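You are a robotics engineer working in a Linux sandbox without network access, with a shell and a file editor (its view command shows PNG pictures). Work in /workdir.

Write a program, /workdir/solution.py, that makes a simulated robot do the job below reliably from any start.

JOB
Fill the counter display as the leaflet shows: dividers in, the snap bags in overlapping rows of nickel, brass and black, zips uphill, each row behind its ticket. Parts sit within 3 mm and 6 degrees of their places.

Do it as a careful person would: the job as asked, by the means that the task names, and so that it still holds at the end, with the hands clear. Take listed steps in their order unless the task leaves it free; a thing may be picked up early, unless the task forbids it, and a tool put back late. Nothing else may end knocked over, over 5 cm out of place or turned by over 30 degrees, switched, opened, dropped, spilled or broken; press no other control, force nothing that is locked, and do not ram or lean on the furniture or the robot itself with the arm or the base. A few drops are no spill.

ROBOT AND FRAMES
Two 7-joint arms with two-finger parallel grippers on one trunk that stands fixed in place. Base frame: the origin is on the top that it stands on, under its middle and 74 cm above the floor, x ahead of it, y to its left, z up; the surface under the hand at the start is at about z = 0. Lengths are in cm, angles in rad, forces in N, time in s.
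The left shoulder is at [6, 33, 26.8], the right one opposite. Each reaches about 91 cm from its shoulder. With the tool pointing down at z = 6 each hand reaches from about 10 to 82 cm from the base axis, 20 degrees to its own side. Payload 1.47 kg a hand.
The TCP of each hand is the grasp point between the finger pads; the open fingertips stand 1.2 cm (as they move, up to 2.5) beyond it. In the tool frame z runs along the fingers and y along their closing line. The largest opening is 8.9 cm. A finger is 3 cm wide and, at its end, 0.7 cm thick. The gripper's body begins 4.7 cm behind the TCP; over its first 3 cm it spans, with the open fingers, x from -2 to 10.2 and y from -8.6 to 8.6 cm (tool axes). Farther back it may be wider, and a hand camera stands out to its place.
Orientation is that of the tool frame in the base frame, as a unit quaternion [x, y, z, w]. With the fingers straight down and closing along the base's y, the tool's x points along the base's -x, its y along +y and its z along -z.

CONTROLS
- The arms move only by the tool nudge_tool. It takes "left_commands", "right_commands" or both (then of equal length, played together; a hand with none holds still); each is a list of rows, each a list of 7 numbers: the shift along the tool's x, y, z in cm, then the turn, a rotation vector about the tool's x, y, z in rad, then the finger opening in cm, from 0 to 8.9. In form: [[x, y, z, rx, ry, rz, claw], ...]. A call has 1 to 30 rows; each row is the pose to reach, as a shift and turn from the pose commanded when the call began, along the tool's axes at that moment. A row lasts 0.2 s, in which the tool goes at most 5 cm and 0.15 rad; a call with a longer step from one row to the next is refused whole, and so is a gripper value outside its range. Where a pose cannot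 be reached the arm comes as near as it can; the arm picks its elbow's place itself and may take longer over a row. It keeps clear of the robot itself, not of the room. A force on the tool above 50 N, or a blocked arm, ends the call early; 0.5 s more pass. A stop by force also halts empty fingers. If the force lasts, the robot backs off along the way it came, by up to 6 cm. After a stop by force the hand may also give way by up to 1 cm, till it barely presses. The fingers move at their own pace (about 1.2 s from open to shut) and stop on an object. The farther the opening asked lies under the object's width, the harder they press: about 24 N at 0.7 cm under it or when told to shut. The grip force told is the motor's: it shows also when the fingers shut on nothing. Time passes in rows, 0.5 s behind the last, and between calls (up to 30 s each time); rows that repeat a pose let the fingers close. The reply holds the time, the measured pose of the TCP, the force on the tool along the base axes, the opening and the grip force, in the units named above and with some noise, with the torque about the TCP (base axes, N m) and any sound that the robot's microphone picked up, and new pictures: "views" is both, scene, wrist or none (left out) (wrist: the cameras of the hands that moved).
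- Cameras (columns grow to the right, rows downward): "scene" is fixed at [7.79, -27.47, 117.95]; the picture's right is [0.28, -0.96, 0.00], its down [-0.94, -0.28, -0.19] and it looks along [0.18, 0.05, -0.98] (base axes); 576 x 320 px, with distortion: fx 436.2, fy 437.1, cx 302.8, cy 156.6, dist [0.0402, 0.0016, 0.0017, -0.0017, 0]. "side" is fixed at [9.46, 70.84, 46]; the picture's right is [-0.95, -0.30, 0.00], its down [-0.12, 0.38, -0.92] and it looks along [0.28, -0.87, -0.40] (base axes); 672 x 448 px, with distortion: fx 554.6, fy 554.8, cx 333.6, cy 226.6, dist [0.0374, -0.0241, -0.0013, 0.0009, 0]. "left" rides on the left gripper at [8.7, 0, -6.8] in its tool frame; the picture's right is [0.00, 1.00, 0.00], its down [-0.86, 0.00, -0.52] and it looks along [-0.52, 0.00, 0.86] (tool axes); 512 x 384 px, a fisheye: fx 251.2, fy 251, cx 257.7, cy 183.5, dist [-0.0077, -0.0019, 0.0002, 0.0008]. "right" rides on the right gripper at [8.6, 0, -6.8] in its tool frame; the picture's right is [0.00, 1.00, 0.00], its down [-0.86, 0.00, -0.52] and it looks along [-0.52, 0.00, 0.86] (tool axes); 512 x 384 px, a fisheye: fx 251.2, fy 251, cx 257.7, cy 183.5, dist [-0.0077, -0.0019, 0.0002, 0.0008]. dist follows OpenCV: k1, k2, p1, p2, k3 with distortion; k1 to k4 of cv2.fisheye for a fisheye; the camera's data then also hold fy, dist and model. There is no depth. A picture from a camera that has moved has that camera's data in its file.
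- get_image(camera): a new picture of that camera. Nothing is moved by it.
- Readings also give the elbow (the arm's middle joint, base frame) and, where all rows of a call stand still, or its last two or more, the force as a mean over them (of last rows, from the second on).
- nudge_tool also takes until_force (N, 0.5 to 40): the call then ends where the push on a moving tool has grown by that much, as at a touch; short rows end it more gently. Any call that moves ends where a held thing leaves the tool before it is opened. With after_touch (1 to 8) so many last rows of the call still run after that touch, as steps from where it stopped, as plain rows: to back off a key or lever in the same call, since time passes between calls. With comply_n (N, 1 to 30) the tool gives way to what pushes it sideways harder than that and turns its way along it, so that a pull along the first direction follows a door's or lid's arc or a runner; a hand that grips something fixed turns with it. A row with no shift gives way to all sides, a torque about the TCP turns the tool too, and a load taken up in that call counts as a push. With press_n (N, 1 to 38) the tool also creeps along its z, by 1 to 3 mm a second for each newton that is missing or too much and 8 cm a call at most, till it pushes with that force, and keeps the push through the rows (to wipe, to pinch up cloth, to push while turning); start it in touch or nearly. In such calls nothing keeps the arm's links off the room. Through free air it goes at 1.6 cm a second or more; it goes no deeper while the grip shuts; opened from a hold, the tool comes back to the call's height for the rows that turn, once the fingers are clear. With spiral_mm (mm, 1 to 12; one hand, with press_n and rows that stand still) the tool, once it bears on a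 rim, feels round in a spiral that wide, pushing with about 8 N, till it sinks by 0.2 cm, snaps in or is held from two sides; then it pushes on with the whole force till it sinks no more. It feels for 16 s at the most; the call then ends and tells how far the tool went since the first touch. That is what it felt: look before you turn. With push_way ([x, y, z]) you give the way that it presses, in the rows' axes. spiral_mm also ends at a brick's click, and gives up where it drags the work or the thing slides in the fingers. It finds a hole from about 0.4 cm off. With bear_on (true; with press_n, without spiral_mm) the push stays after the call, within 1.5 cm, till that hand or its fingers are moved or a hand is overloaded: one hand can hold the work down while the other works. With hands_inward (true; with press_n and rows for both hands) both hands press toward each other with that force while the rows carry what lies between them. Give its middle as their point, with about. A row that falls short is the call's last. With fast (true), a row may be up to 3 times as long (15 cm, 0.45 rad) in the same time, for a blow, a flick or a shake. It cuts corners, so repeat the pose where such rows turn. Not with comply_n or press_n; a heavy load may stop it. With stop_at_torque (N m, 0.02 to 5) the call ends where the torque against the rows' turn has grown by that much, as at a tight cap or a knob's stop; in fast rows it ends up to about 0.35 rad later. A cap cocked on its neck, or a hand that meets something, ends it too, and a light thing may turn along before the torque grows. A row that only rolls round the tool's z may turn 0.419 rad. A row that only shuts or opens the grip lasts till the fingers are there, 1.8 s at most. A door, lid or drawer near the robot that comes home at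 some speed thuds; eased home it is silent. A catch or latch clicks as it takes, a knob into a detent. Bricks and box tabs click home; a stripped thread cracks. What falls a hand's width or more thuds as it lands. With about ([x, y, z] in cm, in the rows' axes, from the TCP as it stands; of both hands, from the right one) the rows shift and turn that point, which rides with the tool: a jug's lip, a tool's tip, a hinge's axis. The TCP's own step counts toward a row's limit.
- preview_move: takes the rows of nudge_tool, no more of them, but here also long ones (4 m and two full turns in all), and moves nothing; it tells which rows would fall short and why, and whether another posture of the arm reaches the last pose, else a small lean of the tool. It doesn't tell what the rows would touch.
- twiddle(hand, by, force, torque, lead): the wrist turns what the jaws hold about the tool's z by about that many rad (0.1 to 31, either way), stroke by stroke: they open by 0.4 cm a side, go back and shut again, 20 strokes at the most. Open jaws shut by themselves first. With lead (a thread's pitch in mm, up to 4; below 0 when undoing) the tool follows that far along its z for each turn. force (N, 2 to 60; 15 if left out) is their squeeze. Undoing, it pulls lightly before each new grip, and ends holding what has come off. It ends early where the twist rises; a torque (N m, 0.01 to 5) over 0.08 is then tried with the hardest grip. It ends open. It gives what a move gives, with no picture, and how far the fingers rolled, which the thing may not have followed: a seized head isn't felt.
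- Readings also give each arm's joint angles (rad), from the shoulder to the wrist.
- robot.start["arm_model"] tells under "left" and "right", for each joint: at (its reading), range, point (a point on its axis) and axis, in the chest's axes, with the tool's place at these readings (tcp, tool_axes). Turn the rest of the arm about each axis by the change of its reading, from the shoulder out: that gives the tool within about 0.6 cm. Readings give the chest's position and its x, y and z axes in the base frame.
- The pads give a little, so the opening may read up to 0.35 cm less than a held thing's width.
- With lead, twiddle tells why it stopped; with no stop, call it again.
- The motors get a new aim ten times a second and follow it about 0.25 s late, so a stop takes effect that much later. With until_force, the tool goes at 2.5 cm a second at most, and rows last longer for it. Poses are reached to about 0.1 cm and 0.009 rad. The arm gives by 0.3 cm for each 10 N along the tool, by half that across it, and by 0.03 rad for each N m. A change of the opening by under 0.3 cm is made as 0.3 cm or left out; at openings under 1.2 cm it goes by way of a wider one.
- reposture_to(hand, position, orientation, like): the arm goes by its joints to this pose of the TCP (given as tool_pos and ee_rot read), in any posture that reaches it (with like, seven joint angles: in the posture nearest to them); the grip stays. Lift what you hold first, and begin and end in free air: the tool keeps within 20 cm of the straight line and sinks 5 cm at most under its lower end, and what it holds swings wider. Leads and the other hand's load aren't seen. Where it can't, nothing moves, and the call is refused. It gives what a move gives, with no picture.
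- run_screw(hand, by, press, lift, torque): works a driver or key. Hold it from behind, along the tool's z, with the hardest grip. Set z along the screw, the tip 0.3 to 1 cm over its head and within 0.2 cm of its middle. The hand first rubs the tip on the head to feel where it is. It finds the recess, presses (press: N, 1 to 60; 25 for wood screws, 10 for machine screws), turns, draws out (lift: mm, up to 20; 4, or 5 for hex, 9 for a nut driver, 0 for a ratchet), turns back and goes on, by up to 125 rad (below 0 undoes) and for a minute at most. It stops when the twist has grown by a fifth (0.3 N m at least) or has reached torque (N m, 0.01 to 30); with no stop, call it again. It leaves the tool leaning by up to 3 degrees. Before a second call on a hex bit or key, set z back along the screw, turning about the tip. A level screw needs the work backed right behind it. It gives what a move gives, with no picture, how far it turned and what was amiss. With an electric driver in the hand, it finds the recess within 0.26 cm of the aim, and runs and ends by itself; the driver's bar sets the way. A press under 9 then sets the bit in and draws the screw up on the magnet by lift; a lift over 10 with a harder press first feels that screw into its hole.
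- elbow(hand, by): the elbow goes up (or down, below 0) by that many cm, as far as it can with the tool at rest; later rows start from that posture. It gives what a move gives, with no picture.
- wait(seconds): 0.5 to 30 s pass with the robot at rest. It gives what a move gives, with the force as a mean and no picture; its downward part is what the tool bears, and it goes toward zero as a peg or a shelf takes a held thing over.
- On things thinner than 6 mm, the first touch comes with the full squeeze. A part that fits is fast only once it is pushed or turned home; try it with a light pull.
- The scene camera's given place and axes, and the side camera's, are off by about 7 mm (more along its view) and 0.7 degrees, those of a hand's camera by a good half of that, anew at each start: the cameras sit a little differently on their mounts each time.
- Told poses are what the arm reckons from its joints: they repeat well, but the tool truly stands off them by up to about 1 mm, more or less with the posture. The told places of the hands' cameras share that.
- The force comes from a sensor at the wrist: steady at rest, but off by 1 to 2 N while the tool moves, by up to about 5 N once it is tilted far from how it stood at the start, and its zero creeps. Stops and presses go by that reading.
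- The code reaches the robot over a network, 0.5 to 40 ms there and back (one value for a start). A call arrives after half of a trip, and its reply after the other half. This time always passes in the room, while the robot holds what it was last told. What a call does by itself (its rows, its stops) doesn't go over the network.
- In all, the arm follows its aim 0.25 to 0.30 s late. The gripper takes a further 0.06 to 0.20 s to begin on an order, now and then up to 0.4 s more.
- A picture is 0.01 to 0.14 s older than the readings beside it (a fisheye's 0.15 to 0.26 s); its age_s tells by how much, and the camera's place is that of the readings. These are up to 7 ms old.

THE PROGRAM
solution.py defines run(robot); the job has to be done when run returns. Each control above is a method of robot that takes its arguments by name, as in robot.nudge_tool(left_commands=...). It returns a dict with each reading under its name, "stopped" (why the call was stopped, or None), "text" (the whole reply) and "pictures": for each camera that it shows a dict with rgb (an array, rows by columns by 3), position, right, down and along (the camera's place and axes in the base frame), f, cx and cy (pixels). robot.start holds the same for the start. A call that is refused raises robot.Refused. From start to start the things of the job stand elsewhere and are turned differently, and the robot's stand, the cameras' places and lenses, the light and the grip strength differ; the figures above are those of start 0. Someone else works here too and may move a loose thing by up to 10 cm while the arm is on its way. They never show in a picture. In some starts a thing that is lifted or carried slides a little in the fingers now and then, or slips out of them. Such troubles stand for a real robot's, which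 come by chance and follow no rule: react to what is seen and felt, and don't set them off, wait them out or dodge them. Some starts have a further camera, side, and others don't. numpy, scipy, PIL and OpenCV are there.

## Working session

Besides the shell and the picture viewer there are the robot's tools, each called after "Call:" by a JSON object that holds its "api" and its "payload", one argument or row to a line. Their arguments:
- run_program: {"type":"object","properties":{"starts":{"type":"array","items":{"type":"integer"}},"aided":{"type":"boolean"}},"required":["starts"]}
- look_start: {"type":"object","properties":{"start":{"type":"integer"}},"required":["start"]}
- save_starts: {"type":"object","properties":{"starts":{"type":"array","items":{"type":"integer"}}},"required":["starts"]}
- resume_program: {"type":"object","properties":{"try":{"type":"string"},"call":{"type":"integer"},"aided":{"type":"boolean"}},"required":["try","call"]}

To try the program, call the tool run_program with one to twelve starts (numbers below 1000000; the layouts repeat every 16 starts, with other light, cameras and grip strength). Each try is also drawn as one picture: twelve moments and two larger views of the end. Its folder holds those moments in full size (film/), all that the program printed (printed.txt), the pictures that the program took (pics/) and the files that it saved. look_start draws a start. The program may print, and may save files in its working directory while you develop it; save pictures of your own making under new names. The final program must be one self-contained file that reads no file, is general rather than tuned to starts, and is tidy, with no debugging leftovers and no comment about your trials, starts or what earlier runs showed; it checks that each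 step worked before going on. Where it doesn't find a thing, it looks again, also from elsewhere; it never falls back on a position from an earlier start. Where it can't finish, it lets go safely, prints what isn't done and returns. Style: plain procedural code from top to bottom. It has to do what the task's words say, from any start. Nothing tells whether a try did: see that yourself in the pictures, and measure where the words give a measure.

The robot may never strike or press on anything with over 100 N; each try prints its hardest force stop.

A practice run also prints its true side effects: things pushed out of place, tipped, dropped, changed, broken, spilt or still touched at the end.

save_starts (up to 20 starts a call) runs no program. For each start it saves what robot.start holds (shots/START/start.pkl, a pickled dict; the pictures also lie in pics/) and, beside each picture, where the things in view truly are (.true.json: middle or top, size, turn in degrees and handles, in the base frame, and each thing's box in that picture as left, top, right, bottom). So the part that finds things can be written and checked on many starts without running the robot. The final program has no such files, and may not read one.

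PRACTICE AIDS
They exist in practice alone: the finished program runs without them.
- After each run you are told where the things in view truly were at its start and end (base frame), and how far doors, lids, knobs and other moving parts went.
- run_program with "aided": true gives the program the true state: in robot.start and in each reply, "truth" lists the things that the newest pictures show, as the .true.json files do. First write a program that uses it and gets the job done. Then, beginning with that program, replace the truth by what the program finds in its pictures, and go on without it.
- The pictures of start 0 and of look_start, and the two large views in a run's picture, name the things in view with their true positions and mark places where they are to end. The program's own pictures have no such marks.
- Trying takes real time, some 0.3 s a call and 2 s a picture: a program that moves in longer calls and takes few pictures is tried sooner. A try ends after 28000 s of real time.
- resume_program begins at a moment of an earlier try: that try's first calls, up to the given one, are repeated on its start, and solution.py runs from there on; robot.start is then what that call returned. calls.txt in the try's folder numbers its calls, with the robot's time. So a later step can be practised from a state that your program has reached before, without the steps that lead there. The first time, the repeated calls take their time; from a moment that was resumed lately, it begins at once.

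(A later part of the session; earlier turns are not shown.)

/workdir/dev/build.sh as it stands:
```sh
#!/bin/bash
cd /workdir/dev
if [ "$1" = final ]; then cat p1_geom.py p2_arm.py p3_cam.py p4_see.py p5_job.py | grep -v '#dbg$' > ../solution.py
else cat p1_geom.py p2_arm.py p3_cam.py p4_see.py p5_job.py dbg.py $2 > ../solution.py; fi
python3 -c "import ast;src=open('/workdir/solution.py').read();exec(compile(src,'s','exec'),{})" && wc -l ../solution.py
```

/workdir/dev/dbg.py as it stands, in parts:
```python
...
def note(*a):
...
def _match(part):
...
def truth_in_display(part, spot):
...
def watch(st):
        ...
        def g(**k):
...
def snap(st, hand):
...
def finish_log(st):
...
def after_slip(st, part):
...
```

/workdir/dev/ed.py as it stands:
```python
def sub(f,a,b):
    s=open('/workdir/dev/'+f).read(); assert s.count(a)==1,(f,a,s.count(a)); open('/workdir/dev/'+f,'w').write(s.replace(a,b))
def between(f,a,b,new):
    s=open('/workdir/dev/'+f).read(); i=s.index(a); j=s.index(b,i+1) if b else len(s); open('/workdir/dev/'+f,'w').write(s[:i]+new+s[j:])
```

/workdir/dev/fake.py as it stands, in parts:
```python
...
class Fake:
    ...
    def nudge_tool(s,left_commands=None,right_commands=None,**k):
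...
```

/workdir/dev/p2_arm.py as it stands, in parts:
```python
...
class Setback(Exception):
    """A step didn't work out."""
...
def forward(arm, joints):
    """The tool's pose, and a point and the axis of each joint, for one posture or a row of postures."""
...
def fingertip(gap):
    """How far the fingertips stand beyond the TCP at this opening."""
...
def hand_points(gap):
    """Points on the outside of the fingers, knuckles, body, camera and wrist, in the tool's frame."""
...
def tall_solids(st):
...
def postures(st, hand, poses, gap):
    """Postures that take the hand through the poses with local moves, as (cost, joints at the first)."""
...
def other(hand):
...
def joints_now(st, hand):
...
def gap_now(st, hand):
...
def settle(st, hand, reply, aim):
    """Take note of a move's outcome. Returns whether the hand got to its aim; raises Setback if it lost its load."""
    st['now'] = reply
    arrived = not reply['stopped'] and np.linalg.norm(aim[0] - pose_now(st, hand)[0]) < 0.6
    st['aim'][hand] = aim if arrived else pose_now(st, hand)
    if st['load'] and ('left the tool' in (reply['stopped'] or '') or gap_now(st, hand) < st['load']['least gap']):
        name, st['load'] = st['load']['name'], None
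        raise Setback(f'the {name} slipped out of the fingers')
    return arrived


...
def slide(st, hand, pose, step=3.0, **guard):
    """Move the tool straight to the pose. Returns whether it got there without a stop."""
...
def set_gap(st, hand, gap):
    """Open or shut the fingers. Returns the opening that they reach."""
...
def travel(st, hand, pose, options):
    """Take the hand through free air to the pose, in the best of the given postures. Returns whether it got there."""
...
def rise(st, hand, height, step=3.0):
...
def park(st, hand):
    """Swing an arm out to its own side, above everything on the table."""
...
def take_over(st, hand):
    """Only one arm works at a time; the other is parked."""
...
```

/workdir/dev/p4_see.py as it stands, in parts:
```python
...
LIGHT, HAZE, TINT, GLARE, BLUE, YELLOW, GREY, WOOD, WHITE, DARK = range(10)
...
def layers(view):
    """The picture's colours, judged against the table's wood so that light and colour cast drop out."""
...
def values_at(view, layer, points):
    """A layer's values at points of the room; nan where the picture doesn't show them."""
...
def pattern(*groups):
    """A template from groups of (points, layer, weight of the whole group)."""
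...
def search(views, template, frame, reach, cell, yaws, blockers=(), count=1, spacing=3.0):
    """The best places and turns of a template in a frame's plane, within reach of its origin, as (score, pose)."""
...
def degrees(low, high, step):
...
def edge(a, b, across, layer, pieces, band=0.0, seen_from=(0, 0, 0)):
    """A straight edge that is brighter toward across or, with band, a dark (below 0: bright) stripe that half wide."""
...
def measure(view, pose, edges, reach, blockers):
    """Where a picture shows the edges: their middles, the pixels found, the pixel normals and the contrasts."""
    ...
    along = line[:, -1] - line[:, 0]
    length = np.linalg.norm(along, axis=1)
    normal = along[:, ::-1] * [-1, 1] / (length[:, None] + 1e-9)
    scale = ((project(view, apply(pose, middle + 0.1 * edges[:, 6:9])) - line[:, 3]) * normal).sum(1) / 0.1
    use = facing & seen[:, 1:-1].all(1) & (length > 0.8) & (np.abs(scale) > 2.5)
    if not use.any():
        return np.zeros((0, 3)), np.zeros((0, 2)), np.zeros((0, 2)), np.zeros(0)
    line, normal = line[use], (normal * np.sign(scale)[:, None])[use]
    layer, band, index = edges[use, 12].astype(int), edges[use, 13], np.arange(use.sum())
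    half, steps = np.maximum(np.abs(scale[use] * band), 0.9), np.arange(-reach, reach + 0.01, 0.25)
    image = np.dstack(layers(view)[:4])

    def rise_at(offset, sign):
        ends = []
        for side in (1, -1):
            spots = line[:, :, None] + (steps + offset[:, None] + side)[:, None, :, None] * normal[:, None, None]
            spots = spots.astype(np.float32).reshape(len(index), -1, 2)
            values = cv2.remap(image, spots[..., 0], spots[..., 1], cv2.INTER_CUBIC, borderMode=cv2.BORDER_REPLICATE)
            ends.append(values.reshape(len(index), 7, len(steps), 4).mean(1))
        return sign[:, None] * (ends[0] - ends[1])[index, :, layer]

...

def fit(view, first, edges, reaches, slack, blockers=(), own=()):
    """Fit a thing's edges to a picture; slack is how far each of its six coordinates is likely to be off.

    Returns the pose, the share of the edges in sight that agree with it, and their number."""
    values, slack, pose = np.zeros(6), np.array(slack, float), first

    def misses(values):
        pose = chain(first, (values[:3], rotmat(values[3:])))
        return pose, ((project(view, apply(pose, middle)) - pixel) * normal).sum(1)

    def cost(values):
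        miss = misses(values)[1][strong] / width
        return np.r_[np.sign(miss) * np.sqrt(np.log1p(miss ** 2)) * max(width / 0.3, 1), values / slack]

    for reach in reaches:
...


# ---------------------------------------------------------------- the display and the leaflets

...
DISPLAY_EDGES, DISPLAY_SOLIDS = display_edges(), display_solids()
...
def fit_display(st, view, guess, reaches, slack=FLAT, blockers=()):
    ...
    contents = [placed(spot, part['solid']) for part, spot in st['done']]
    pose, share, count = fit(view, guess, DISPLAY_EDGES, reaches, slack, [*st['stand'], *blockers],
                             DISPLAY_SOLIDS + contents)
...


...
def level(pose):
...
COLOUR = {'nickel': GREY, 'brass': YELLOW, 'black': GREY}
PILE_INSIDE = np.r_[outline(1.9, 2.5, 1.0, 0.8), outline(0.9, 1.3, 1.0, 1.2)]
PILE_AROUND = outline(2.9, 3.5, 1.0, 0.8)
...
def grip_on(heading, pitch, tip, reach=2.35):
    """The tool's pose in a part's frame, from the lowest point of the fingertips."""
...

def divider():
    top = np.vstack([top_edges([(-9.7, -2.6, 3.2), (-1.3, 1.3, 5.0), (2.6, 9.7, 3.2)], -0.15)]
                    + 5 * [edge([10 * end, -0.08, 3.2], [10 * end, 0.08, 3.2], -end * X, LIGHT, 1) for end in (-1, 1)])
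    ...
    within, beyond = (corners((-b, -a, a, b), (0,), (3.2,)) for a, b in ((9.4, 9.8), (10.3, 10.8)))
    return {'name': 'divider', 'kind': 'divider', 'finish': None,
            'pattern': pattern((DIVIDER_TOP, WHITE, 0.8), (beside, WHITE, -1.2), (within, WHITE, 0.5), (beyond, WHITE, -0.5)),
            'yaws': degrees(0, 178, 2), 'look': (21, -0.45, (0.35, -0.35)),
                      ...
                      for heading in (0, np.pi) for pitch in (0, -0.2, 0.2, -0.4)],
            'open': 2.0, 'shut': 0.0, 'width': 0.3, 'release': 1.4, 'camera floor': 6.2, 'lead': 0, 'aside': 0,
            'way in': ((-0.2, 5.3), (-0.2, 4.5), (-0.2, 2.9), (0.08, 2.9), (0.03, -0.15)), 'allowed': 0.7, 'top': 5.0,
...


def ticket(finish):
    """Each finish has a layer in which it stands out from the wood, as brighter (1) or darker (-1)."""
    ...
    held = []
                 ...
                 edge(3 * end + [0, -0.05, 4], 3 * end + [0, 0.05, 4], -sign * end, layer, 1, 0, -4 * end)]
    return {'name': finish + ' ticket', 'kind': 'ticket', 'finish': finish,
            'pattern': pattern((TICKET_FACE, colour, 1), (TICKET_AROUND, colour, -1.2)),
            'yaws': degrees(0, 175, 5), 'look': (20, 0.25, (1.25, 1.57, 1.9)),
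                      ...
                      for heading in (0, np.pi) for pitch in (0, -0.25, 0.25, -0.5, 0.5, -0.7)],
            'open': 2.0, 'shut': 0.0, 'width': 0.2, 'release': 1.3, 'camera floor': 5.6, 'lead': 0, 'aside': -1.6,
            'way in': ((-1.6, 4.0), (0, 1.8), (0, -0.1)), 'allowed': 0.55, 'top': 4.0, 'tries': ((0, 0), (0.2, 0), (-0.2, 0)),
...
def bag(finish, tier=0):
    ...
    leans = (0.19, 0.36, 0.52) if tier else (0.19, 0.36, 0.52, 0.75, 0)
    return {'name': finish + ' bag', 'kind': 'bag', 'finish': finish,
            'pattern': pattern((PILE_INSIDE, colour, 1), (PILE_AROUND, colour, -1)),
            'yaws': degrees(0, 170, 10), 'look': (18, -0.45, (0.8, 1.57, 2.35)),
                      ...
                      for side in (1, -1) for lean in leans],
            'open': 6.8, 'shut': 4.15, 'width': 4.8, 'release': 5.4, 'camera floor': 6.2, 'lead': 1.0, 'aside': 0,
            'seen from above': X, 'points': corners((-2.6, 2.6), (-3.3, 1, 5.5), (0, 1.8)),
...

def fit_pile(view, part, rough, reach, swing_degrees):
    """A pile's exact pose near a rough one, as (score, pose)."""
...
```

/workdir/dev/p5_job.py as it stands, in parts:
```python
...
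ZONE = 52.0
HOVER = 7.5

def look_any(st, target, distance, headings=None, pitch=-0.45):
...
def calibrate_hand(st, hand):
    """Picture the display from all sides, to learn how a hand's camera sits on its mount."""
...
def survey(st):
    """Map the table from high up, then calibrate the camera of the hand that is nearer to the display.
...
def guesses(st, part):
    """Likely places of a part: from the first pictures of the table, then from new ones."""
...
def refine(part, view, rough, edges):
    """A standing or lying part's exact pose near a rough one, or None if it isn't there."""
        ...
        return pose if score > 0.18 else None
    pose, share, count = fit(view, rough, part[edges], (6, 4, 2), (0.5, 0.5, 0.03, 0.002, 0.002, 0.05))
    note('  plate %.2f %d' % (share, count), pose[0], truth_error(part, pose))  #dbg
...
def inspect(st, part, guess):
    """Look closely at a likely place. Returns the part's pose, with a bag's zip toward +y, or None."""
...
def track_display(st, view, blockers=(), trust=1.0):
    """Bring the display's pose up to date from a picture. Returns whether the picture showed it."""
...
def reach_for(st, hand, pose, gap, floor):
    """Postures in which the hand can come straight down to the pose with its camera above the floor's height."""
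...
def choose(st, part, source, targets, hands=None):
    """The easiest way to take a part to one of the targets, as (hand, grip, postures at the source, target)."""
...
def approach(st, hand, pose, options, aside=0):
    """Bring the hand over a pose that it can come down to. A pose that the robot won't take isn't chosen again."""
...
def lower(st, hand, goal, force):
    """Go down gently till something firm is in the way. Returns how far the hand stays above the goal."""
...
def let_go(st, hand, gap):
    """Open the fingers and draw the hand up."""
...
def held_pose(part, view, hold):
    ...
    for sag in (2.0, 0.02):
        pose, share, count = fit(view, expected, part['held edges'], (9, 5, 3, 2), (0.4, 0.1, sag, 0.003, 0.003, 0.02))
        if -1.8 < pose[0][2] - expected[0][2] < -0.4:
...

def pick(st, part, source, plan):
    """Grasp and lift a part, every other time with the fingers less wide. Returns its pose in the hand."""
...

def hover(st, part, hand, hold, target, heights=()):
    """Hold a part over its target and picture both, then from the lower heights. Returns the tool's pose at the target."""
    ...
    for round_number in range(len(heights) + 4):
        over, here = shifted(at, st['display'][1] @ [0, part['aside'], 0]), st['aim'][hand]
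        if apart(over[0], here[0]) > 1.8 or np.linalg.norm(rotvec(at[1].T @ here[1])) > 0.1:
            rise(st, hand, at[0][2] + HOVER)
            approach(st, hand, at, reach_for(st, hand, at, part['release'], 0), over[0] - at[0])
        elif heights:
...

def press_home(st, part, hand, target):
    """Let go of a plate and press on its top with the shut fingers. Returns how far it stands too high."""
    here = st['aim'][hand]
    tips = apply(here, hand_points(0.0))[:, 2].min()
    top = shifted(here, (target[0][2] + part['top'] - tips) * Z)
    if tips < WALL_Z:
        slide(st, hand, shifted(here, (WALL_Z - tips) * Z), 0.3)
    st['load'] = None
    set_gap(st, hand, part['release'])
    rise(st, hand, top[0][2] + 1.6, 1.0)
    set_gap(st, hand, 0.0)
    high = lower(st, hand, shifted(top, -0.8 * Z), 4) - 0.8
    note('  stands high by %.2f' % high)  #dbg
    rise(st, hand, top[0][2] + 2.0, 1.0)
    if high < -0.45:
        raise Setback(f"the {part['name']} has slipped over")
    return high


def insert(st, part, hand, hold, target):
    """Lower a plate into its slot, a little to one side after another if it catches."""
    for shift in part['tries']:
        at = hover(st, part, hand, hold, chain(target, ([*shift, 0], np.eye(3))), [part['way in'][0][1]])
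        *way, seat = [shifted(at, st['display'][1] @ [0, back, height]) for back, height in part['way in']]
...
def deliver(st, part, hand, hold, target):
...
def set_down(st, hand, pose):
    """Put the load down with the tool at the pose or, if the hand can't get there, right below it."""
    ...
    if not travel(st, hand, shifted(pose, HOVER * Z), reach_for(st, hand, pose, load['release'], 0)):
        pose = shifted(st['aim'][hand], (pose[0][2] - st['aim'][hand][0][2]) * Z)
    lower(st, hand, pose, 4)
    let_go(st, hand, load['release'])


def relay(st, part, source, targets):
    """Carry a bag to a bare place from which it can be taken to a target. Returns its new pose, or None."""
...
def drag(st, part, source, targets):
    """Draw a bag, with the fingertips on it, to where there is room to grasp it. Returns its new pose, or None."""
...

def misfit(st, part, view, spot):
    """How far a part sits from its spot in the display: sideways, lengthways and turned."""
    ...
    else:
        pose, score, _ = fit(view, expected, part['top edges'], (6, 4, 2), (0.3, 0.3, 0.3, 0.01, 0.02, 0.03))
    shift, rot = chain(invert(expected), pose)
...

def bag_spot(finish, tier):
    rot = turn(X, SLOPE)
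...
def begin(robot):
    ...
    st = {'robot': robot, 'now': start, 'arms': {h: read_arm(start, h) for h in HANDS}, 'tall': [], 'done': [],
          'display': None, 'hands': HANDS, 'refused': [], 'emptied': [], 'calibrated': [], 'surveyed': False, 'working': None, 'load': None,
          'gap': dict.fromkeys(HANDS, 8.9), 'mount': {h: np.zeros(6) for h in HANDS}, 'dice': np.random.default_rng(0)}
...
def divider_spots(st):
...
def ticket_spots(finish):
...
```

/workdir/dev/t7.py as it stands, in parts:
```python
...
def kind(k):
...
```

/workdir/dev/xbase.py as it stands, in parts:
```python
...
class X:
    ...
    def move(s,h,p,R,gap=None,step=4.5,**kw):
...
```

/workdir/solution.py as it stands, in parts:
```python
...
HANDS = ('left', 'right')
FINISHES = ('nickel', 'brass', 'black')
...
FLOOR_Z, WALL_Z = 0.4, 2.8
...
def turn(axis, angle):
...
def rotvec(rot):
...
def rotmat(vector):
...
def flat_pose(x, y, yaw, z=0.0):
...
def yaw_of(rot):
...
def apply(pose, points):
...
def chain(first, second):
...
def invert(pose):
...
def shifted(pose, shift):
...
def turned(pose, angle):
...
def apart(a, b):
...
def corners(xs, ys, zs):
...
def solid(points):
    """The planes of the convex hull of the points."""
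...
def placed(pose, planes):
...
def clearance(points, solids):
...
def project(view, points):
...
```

```bash
cd /workdir/dev; cat > e3.py <<'E'
exec(open('ed.py').read())
# measure with any layers; fit with several views
sub('p4_see.py', """    layer, band, index = edges[use, 12].astype(int), edges[use, 13], np.arange(use.sum())
""", """    used, layer = np.unique(edges[use, 12].astype(int), return_inverse=True)
    band, index = edges[use, 13], np.arange(use.sum())
""")
sub('p4_see.py', "image = np.dstack(layers(view)[:4])", "image = np.dstack(layers(view)[used])")
sub('p4_see.py', "len(steps), 4).mean(1)", "len(steps), -1).mean(1)")
between('p4_see.py', "def fit(view, first", "# ---------------------------------------------------------------- the display and", '''def fit(views, first, edges, reaches, slack, blockers=(), own=()):
    """Fit a thing's edges to pictures; slack is how far each of its six coordinates is likely to be off.

    Returns the pose, the share of the edges in sight that agree with it, and their number."""
    values, slack, pose = np.zeros(6), np.array(slack, float), first

    def misses(values):
        pose = chain(first, (values[:3], rotmat(values[3:])))
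        return pose, np.concatenate([((project(view, apply(pose, middle)) - pixel) * normal).sum(1)
                                     for view, (middle, pixel, normal, _) in zip(views, found)])

    def cost(values):
        miss = misses(values)[1][strong] / width
        return np.r_[np.sign(miss) * np.sqrt(np.log1p(miss ** 2)) * max(width / 0.3, 1), values / slack]

    for reach in reaches:
        found = [measure(view, pose, edges, reach, [*blockers, *(placed(pose, s) for s in own)]) for view in views]
        strong, width = np.concatenate([f[3] for f in found]) > 0.025, reach / 5
        if strong.sum() < 3:
            return pose, 0.0, 0
        values = least_squares(cost, values, x_scale=slack, max_nfev=10).x
        pose, miss = misses(values)
    agree = strong & (np.abs(miss) < 1)
    return pose, agree.mean(), int(agree.sum())


''')
sub('p4_see.py', "fit(view, guess, DISPLAY", "fit([view], guess, DISPLAY")
sub('p5_job.py', "fit(view, rough, part[edges]", "fit([view], rough, part[edges]")
sub('p5_job.py', "fit(view, expected, part['held edges']", "fit([view], expected, part['held edges']")
sub('p5_job.py', "fit(view, expected, part['top edges']", "fit([view], expected, part['top edges']")

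sub('p4_see.py', "def divider():\n", '''def lying(rim, colour, middle, span, pinches):
    """A plate that lies on its face, in a frame with y toward its top edge and z out of that face."""
    starts = np.c_[rim, np.zeros(len(rim))]
    ways = np.roll(starts, -1, 0) - starts
    edges = np.vstack([edge(start + 0.05 * way, start + 0.95 * way, np.cross(Z, way) / length, colour, round(length / 1.1))
                       for start, way, length in zip(starts, ways, np.linalg.norm(ways, axis=1))])
    border, inward = (edges[:, :3] + edges[:, 3:6]) / 2, edges[:, 6:9]
    return {'pattern': pattern((border + 0.7 * inward, colour, 1), (border - 0.7 * inward, colour, -1)), 'edges': edges,
            'yaws': degrees(0, 356, 4), 'upright': (-middle * Y, turn(X, -np.pi / 2)), 'span': span, 'pinches': pinches}


def divider():
''')
sub('p4_see.py', """    return {'name': 'divider', 'kind': 'divider', 'finish': None,
""", """    rim = [(-10, -1.45), (10, -1.45), (10, 1.45), (2.3, 1.45), (1.6, 3.25), (-1.6, 3.25), (-2.3, 1.45), (-10, 1.45)]
    pinches = [(abs(x) / 8, grip_on(heading, 0, (x, 0, -0.6), fingertip(2.8)))
               for x in (-8, -5.5, 5.5, 8) for heading in (0, np.pi)]
    return {'name': 'divider', 'kind': 'divider', 'finish': None, 'fallen': lying(rim, WHITE, 1.8, 2.8, pinches),
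""")
sub('p4_see.py', """    return {'name': finish + ' ticket', 'kind': 'ticket', 'finish': finish,
""", """    pinches = [(side + 1, grip_on(side * np.pi / 2, 0, (0, -1.1, -0.6), fingertip(6.0))) for side in (-1, 1)]
    return {'name': finish + ' ticket', 'kind': 'ticket', 'finish': finish,
            'fallen': lying([(-3, -1.83), (3, -1.83), (3, 1.83), (-3, 1.83)], colour, 2.2, 6.0, pinches),
""")
sub('p4_see.py', """    return {'name': finish + ' bag', 'kind': 'bag', 'finish': finish,
""", """    pinches = [(abs(y) + 2 * abs(skew), grip_on(side * np.pi / 2 + skew, 0, (0, y, -0.7), fingertip(4.8)))
               for side in (1, -1) for y in (0, -1.3, 1.3) for skew in (0, -0.3, 0.3)]
    return {'name': finish + ' bag', 'kind': 'bag', 'finish': finish,
            'fallen': {'pattern': pattern((PILE_INSIDE - Z, colour, 1), (PILE_AROUND - Z, colour, -1)),
                       'yaws': degrees(0, 170, 10), 'span': 4.8, 'pinches': pinches},
""")
sub('p4_see.py', "'shut': 0.0, 'width': 0.3,", "'shut': 0.0, 'widths': (0.245, 0.42),")
sub('p4_see.py', "'shut': 0.0, 'width': 0.2,", "'shut': 0.0, 'widths': (0.12, 0.255),")
sub('p4_see.py', "'shut': 4.15, 'width': 4.8,", "'shut': 4.15, 'widths': (4.35, 5.4),")
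sub('p4_see.py', "def fit_pile(", '''def headline(views, pose):
    """How much ink a lying ticket has where its big word belongs."""
    band = apply(pose, corners(np.linspace(-2.3, 2.3, 40), np.linspace(0.6, 1.25, 5), (0,)))
    inks = [values_at(view, LIGHT, band) for view in views]
    return sum(np.nanstd(ink) for ink in inks if np.isfinite(ink).mean() > 0.5)


def fit_pile(''')

between('p5_job.py', "def pick(st, part", "def hover(", '''def grasp(st, part, hand):
    """Shut the fingers. Returns whether they hold something as thick as the part."""
    return part['widths'][0] < set_gap(st, hand, part['shut']) < part['widths'][1]


def take_up(st, part, hand, points, back):
    """Take note of the load in a hand, and of the tool's pose at which it can be put back."""
    gap = gap_now(st, hand)
    st['load'], st['dropped'] = {**part, 'from': back, 'points': points, 'least gap': gap - min(0.3, gap / 2)}, None


def lift(st, hand):
    here = st['aim'][hand]
    slide(st, hand, shifted(here, 1.5 * Z), 0.5)
    rise(st, hand, here[0][2] + HOVER + 0.5)


def pick(st, part, source, plan):
    """Grasp and lift a part, every other time with the fingers less wide. Returns its pose in the hand."""
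    hand, grip, options, _ = plan
    opening = part['release'] + 0.3 if part['failures'] % 2 else part['open']
    take_over(st, hand)
    set_gap(st, hand, opening)
    approach(st, hand, chain(source, grip), options)
    seen = refine(part, snap(st, hand), source, 'top edges')
    if seen and apart(seen[0], source[0]) < 0.85:
        shift, rot = chain(invert(source), seen if hand in st['calibrated'] else source)
        source = chain(source, (shift * part['seen from above'], rot if part['kind'] == 'divider' else np.eye(3)))
    elif part['failures'] < 2:
        raise Setback(f"the {part['name']} is no longer where it was")
    at, hold = chain(source, grip), invert(grip)
    if lower(st, hand, at, 5) > 0.6 or not grasp(st, part, hand):
        note('  missed', gap_now(st, hand))  #dbg
        let_go(st, hand, opening)
        raise Setback(f"the fingers missed the {part['name']}")
    note('  gripped', gap_now(st, hand), st['now'][hand + '_grip_force'], st['now'][hand + '_contact_force'])  #dbg
    st['emptied'].append((part, source))
    take_up(st, part, hand, apply(hold, part['points']), at)
    lift(st, hand)
    return hold


''')
sub('p5_job.py', """        over, here = shifted(at, st['display'][1] @ [0, part['aside'], 0]), st['aim'][hand]
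""", """        over, here = shifted(at, st['display'][1] @ [0, part['aside'], 0]), st['aim'][hand]
        if clearance(apply(over, hand_points(0.0)), st['stand']) < 0.5:
            over = at
""")
between('p5_job.py', "def press_home(", "def insert(", '''def press_home(st, part, hand, target):
    """Let go of a plate and press on its top with one fingertip. Returns how far it stands too high."""
    here = st['aim'][hand]
    tips = apply(here, hand_points(0.0))[:, 2].min()
    if tips < WALL_Z:
        slide(st, hand, shifted(here, (WALL_Z - tips) * Z), 0.3)
    aside = 0.35 * here[1][:, 1] * np.sign(here[1][:, 1] @ (here[0] - st['arms'][hand]['base']))
    top = shifted(here, (target[0][2] + part['top'] - tips) * Z)
    st['load'] = None
    set_gap(st, hand, part['release'])
    rise(st, hand, top[0][2] + 1.6, 1.0)
    set_gap(st, hand, 0.0)
    slide(st, hand, shifted(top, aside + 0.9 * Z), 0.4)
    high = lower(st, hand, shifted(top, aside - 0.8 * Z), 4) - 0.8
    note('  stands high by %.2f' % high)  #dbg
    slide(st, hand, shifted(top, (2.0 + max(high, 0)) * Z), 1.0)
    if high < -0.45:
        st['dropped'] = flat_pose(*here[0][:2], 0)
        raise Setback(f"the {part['name']} has fallen over")
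    return high


''')
sub('p5_job.py', """        pose = shifted(st['aim'][hand], (pose[0][2] - st['aim'][hand][0][2]) * Z)
""", """        pose = shifted(st['aim'][hand], (pose[0][2] - st['aim'][hand][0][2]) * Z)
        st['dropped'] = flat_pose(*pose[0][:2], 0)
""")
sub('p2_arm.py', """        name, st['load'] = st['load']['name'], None
""", """        name, st['load'], st['dropped'] = st['load']['name'], None, flat_pose(*st['aim'][hand][0][:2], 0)
""")
sub('p5_job.py', "'load': None,", "'load': None, 'dropped': None,")

between('p5_job.py', "def misfit(", "def bag_spot(", '''# ---------------------------------------------------------------- things that have fallen

def find_fallen(st, part, place):
    """The pose of a part that lies near a place, on the table or on top of something, or None."""
    shape, top = part['fallen'], look_any(st, place, 30)
    seated = [apply(st['display'], spot[0]) for kind, spot in st['done']
              if kind['kind'] == part['kind'] == 'bag' and COLOUR[kind['finish']] == COLOUR[part['finish']]]
    found = top and search([top], shape['pattern'], flat_pose(*place[:2], 0, 2), 16, 0.2, shape['yaws'], tall_solids(st), 8)
    found = [(score - apart(pose[0], place) / 50, pose) for score, pose in found or []
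             if score > 0.4 and all(apart(pose[0], spot) > 3.2 for spot in seated)]
    note('  stray?', ['%.2f (%.0f,%.0f)' % (s, *p[0][:2]) for s, p in found])  #dbg
    for _, rough in sorted(found, key=lambda f: -f[0])[:3]:
        views = [look_any(st, rough[0], 21, yaw_of(rough[1]) + side * np.pi / 2 + np.array([0, -0.4, 0.4]), -0.1)
                 for side in (-1, 1)]
        pose = measure_fallen(part, [top] + [view for view in views if view], rough)
        if pose:
            return pose
    return None


def measure_fallen(part, views, rough):
    """A fallen part's place, height and, for a plate, tilt from several pictures, or None if they don't agree on it."""
    shape = part['fallen']
    levels = [search(views, shape['pattern'], shifted(rough, rise_by * Z), 2, 0.1, degrees(-9, 9, 3))[0]
              for rise_by in np.arange(-1.8, 4.5, 0.4)]
    score, pose = max(levels, key=lambda f: f[0])
    note('  stray level %.2f' % score, pose[0], np.degrees(yaw_of(pose[1])).round())  #dbg
    if part['kind'] == 'bag':
        return pose if score > 0.4 else None
    fits = [fit(views, chain(pose, (0 * Z, turn(X, roll))), shape['edges'], (8, 5, 3, 2), (1, 1, 1, 0.4, 0.2, 0.1))
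            for roll in (0, -0.45, 0.45)]
    pose, share, count = max(fits, key=lambda f: f[1])
    note('  stray fit %.2f %d' % (share, count), pose[0], pose[1][:, 2], np.degrees(yaw_of(pose[1])).round(), headline(views, pose), headline(views, turned(pose, np.pi)), truth_list(part))  #dbg
    if part['kind'] == 'ticket' and headline(views, turned(pose, np.pi)) > headline(views, pose):
        pose = turned(pose, np.pi)
    return pose if share > 0.55 and count >= 20 else None


def pinches(st, part, pose):
    """Ways to pinch a fallen part with no wall or divider between the fingers, as (hand, tool's pose, postures)."""
    span = part['fallen']['span']
    swept = corners(np.linspace(-1.5, 1.5, 7), np.linspace(-span / 2 - 1.5, span / 2 + 1.5, 40), (fingertip(span),))
    walls = [placed(st['display'], wall) for wall in DISPLAY_SOLIDS[1:5]]
    walls += [placed(chain(st['display'], spot), kind['solid']) for kind, spot in st['done'] if kind['kind'] != 'bag']
    ways = []
    for penalty, grip in part['fallen']['pinches']:
        at = chain(pose, grip)
        while clearance(apply(at, swept), walls) < 0.05:
            at, penalty = shifted(at, 0.1 * Z), penalty + 0.6
        for hand in HANDS:
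            options = reach_for(st, hand, at, span + 1.4, 5.6)
            if options:
                ways.append((penalty + options[0][0] + 2 * (hand != st['main']) + part['failures'] * st['dice'].random(),
                             hand, at, options))
    return [way[1:] for way in sorted(ways, key=lambda w: w[0])]


def pinch(st, part, pose, hand, at, options):
    """Take hold of a fallen part by two opposite edges and lift it."""
    span = part['fallen']['span']
    take_over(st, hand)
    set_gap(st, hand, span + 1.4)
    approach(st, hand, at, options)
    short = lower(st, hand, at, 4)
    if short > 0.05:
        slide(st, hand, shifted(st['aim'][hand], (fingertip(span) - fingertip(span + 1.4) - 0.12) * Z))
    if short > 1.6 or set_gap(st, hand, span - 0.5) < span - 0.33:
        note('  pinch missed', short, gap_now(st, hand))  #dbg
        let_go(st, hand, span + 1.4)
        raise Setback(f"the fingers missed the {part['name']}")
    note('  pinched', short, gap_now(st, hand), st['now'][hand + '_grip_force'], st['now'][hand + '_contact_force'])  #dbg
    points = apply(chain(invert(at), pose), part['fallen']['pattern'][0])
    take_up(st, {**part, 'release': span + 1.0}, hand, points, st['aim'][hand])
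    lift(st, hand)


def backed(pose):
    return chain(pose, (-9 * Z, np.eye(3)))


def plan_meeting(st, part, giver, grip, targets):
    """Where the hands can meet with a plate between them, as (the giver's pose, the other hand's plan, its pose)."""
    best, least = None, np.inf
    for x, y, yaw in ((x, y, yaw) for x in (32, 40, 25) for y in (0, -10, 10) for yaw in (0, -0.5, 0.5)):
        plate = np.array([x, y, 16.0]), turn(Z, yaw + np.pi * (giver == 'left')) @ turn(X, np.pi / 4)
        offer, upright = chain(plate, grip), chain(plate, part['fallen']['upright'])
        gives = postures(st, giver, [backed(offer), offer], part['fallen']['span'] + 1.4)
        plan = gives and gives[0][0] < least and choose(st, part, upright, targets, [other(giver)])
        takes = plan and postures(st, plan[0], [backed(chain(upright, plan[1])), chain(upright, plan[1])], 4.0)
        if takes and gives[0][0] + takes[0][0] < least:
            best, least = (offer, plan, chain(upright, plan[1])), gives[0][0] + takes[0][0]
        if least < 1:
            break
    return best


def beside_other(st, hand, move):
    """Make a move of one hand while the other stays where it is."""
    joints = joints_now(st, other(hand))
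    tool, pivots, _ = forward(st['arms'][other(hand)], joints)
    st['tall'].append(solid(np.r_[apply(tool, hand_points(gap_now(st, other(hand)))), pivots[3:] + 5 * Z, pivots[3:] - 5 * Z]))
    st['working'], index = hand, len(st['tall']) - 1
    done = move()
    del st['tall'][index]
    return done


def hand_over(st, part, giver, offer, plan, take):
    """Pass a plate that is pinched by its edges to the other hand, which takes it by its faces."""
    taker, load = plan[0], st['load']
    if not travel(st, giver, offer, postures(st, giver, [offer, backed(offer)], gap_now(st, giver))):
        raise Setback(f"the {giver} hand can't get there")
    st['load'], st['dropped'] = None, flat_pose(*offer[0][:2], 0)
    set_gap(st, taker, 4.0)
    options = postures(st, taker, [backed(take), take], 4.0)
    near = beside_other(st, taker, lambda: travel(st, taker, backed(take), options))
    taken = near and slide(st, taker, take, 0.8) and grasp(st, part, taker)
    note('  hand-over', near, taken, gap_now(st, taker), st['now'][taker + '_contact_force'], truth_snap(st, taker, part))  #dbg
    keeper, leaver = (taker, giver) if taken else (giver, taker)
    set_gap(st, leaver, load['release'] if taken else 4.0)
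    if near:
        slide(st, leaver, backed(st['aim'][leaver]), 1.5)
    beside_other(st, leaver, lambda: park(st, leaver))
    st['working'] = keeper
    if not taken:
        st['load'] = load
        raise Setback(f"the {taker} hand can't take the {part['name']} over")
    homes = [pose for kind, pose in st['emptied'] if kind['name'] == part['name']] or [chain(st['display'], plan[3])]
    take_up(st, part, taker, apply(invert(plan[1]), part['points']), chain(homes[-1], plan[1]))


def stand_up(st, part, pose, targets):
    """Bring a fallen plate to one of the targets, by way of both hands. Returns that target."""
    for giver, at, options in pinches(st, part, pose):
        grip = min((grip for _, grip in part['fallen']['pinches']),
                   key=lambda g: apart(apply(pose, g[0]), at[0]) + np.abs(pose[1] @ g[1] - at[1]).sum())
        meeting = other(giver) in st['hands'] and plan_meeting(st, part, giver, grip, targets)
        if meeting:
            taker, grip, _, target = meeting[1]
            if taker not in st['calibrated']:
                calibrate_hand(st, taker)
            pinch(st, part, pose, giver, at, options)
            hand_over(st, part, giver, *meeting)
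            deliver(st, part, taker, invert(grip), target)
            return target
    raise Setback(f"the fallen {part['name']} is out of reach")


def take_back(st, part, pose):
    """Lift a bag off whatever it has fallen on and lay it where a bag has been. Returns its new pose."""
    places = [turned(place, half) for kind, place in st['emptied'][::-1] if kind['kind'] == 'bag' for half in (0, np.pi)]
    for hand, at, options in pinches(st, part, pose):
        for place in places:
            back = chain(shifted(place, Z), chain(invert(pose), at))
            if apart(place[0], pose[0]) > 8 and reach_for(st, hand, back, 6.2, 5.6):
                pinch(st, part, pose, hand, at, options)
                set_down(st, hand, back)
                return place
    raise Setback(f"the fallen {part['name']} is out of reach")


# ---------------------------------------------------------------- the job

def sits_right(st, part, spot):
    """Whether a bag has come to rest on its spot. A plate has been felt to be home."""
    view = snap(st, st['working'])
    track_display(st, view, trust=0.5)
    expected = chain(st['display'], spot)
    if part['kind'] != 'bag':
        note('  seated TRUE', truth_in_display(part, spot))  #dbg
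        return True
    score, pose = fit_pile(view, part, expected, 1.2, 14)
    shift, rot = chain(invert(expected), pose)
    note('  misfit %.2f' % score, shift, np.degrees(rotvec(rot)), 'TRUE', truth_in_display(part, spot))  #dbg
    return score > 0.25 and abs(shift[0]) < 0.65 and abs(shift[1] - 0.35) < 0.8 and abs(yaw_of(rot)) < 0.22


def attempt(st, part, targets):
    """Take a part one step on from where it is thought to be. Returns the target that it is now on, or None."""
    fallen = st['dropped'] and find_fallen(st, part, st['dropped'][0])
    if fallen and part['kind'] == 'bag' and fallen[0][2] < 1.5:
        part['near'], fallen = level(fallen), None
    source = None if fallen else inspect(st, part, part['near'])
    if not (source or st['dropped'] or part['kind'] == 'bag'):
        fallen = find_fallen(st, part, part['near'][0])
    st['dropped'] = fallen and level(fallen)
    if fallen and part['kind'] == 'bag':
        part['near'] = take_back(st, part, fallen)
        return None
    if fallen:
        return stand_up(st, part, fallen, targets)
    part['near'] = source
    if not source:
        return None
    if part['kind'] == 'ticket' and source[1][:, 1] @ source[0] < 0:
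        source = turned(source, np.pi)
    plan = choose(st, part, source, targets)
    note(part['name'], 'at', source[0], 'plan', plan and (plan[0], plan[1][1][:, 2], plan[2][0][1]))  #dbg
    if part['kind'] == 'bag' and (plan is None or part['failures'] % 4 == 3):
        part['near'] = (plan is None and relay(st, part, source, targets)) or drag(st, part, source, targets)
        return None
    if plan is None:
        part['near'] = None
        return None
    if plan[0] not in st['calibrated']:
        calibrate_hand(st, plan[0])
    deliver(st, part, plan[0], pick(st, part, source, plan), plan[3])
    return plan[3]


def fill(st, part, spots):
    """Fetch a part and put it on one of the spots, given as (cost, pose in the display's frame)."""
    targets = [(cost, chain(spot, (part['lead'] * Y, np.eye(3)))) for cost, spot in spots]
    part['failures'], st['dropped'] = 0, None
    for guess in guesses(st, part):
        part['near'], limit = guess, min(part['failures'] + 8, 16)
        while part['near'] and part['failures'] < limit:
            try:
                target = attempt(st, part, targets)
                if target:
                    spot = chain(target, (-part['lead'] * Y, np.eye(3)))
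                    if sits_right(st, part, spot):
                        st['done'].append((part, spot))
                        return
                    st['dropped'] = level(chain(st['display'], spot))
            except Setback as reason:
                note('SETBACK', reason)  #dbg
                if 'slipped' in str(reason): after_slip(st, part)  #dbg
                put_back(st)
            part['failures'] += bool(part['near'])
        if part['failures'] == 16:
            break
    raise Setback(f"no {part['name']} can be found and brought to its place")


''')
sub('p5_job.py', "def relay(", '''def put_back(st):
    """Put the load, if there is one, back where it came from."""
    try:
        if st['load']:
            back, edgewise = st['load']['from'], st['load']['kind'] != 'bag' and st['load']['release'] > 3
            set_down(st, st['working'], back)
            st['dropped'] = st['dropped'] or (flat_pose(*back[0][:2], 0) if edgewise else None)
    except Setback:
        pass


def relay(''')
E
python3 e3.py; cat >> dbg.py <<'E'
def truth_list(part):
    return [(t['centre'], t['yaw'], t['tilt']) for t in _match(part)]
def truth_snap(st, hand, part):
    st['robot'].get_image(camera=hand)
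    return truth_list(part)
E
cat > x_drop.py <<'E'
# dev harness: drop plates on purpose, let the program recover
_lift = lift
DROP = {'left': 0}
def lift(st, hand):
    _lift(st, hand)
    if DROP['left'] and st['gap'][hand] in (0.0, 4.15):
        DROP['left'] -= 1
        rng = DROP['rng']; here = st['aim'][hand]
        far = rng.choice([0, 0, 0.3, 0.6]) if 'far' not in DROP else DROP['far']
        goal = shifted(here, (st['display'][0] - here[0]) * [far, far, 0] + [rng.normal() * 0.7, rng.normal() * 0.7, 1])
        goal = (goal[0], turn(Z, rng.normal() * (0.05 + far)) @ goal[1])
        slide(st, hand, goal)
        shut = st['gap'][hand]
        note('DROP', far, goal[0])
        st['robot'].nudge_tool(**{hand + '_commands': [[0, 0, 0, 0, 0, 0, shut + 1.5]]})
        settle(st, hand, st['robot'].nudge_tool(**{hand + '_commands': [[0, 0, 0, 0, 0, 0, shut]]}), st['aim'][hand])
def run(robot):
    st = begin(robot); watch(st)
    DROP['rng'] = np.random.default_rng(int(abs(robot.start['right_tool_pos'][0] * 1000 + robot.start['left_tool_pos'][1] * 77)))
    try:
        survey(st)
        jobs = [(divider(), lambda: divider_spots(st))] + [(ticket(f), lambda f=f: ticket_spots(f)) for f in DROP['rng'].permutation(FINISHES)[:1]]
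        for part, spots in jobs:
            DROP['left'] = 1
            try: fill(st, part, spots())
            except Setback as reason: note('GAVE UP', reason)
    finally:
        finish_log(st)
E
sed -i "s/part\['failures'\] + 8, 16)/part['failures'] + 8, MOST_FAILURES)/; s/if part\['failures'\] == 16:/if part['failures'] == MOST_FAILURES:/; s/^HOVER = 7.5/HOVER = 7.5\nMOST_FAILURES = 16/" p5_job.py; echo "MOST_FAILURES = 4" >> x_drop.py; ./build.sh dev x_drop.py; python3 -m pyflakes ../solution.py 2>&1 | head
```

```text
1722 ../solution.py
python3.13: No module named pyflakes
```

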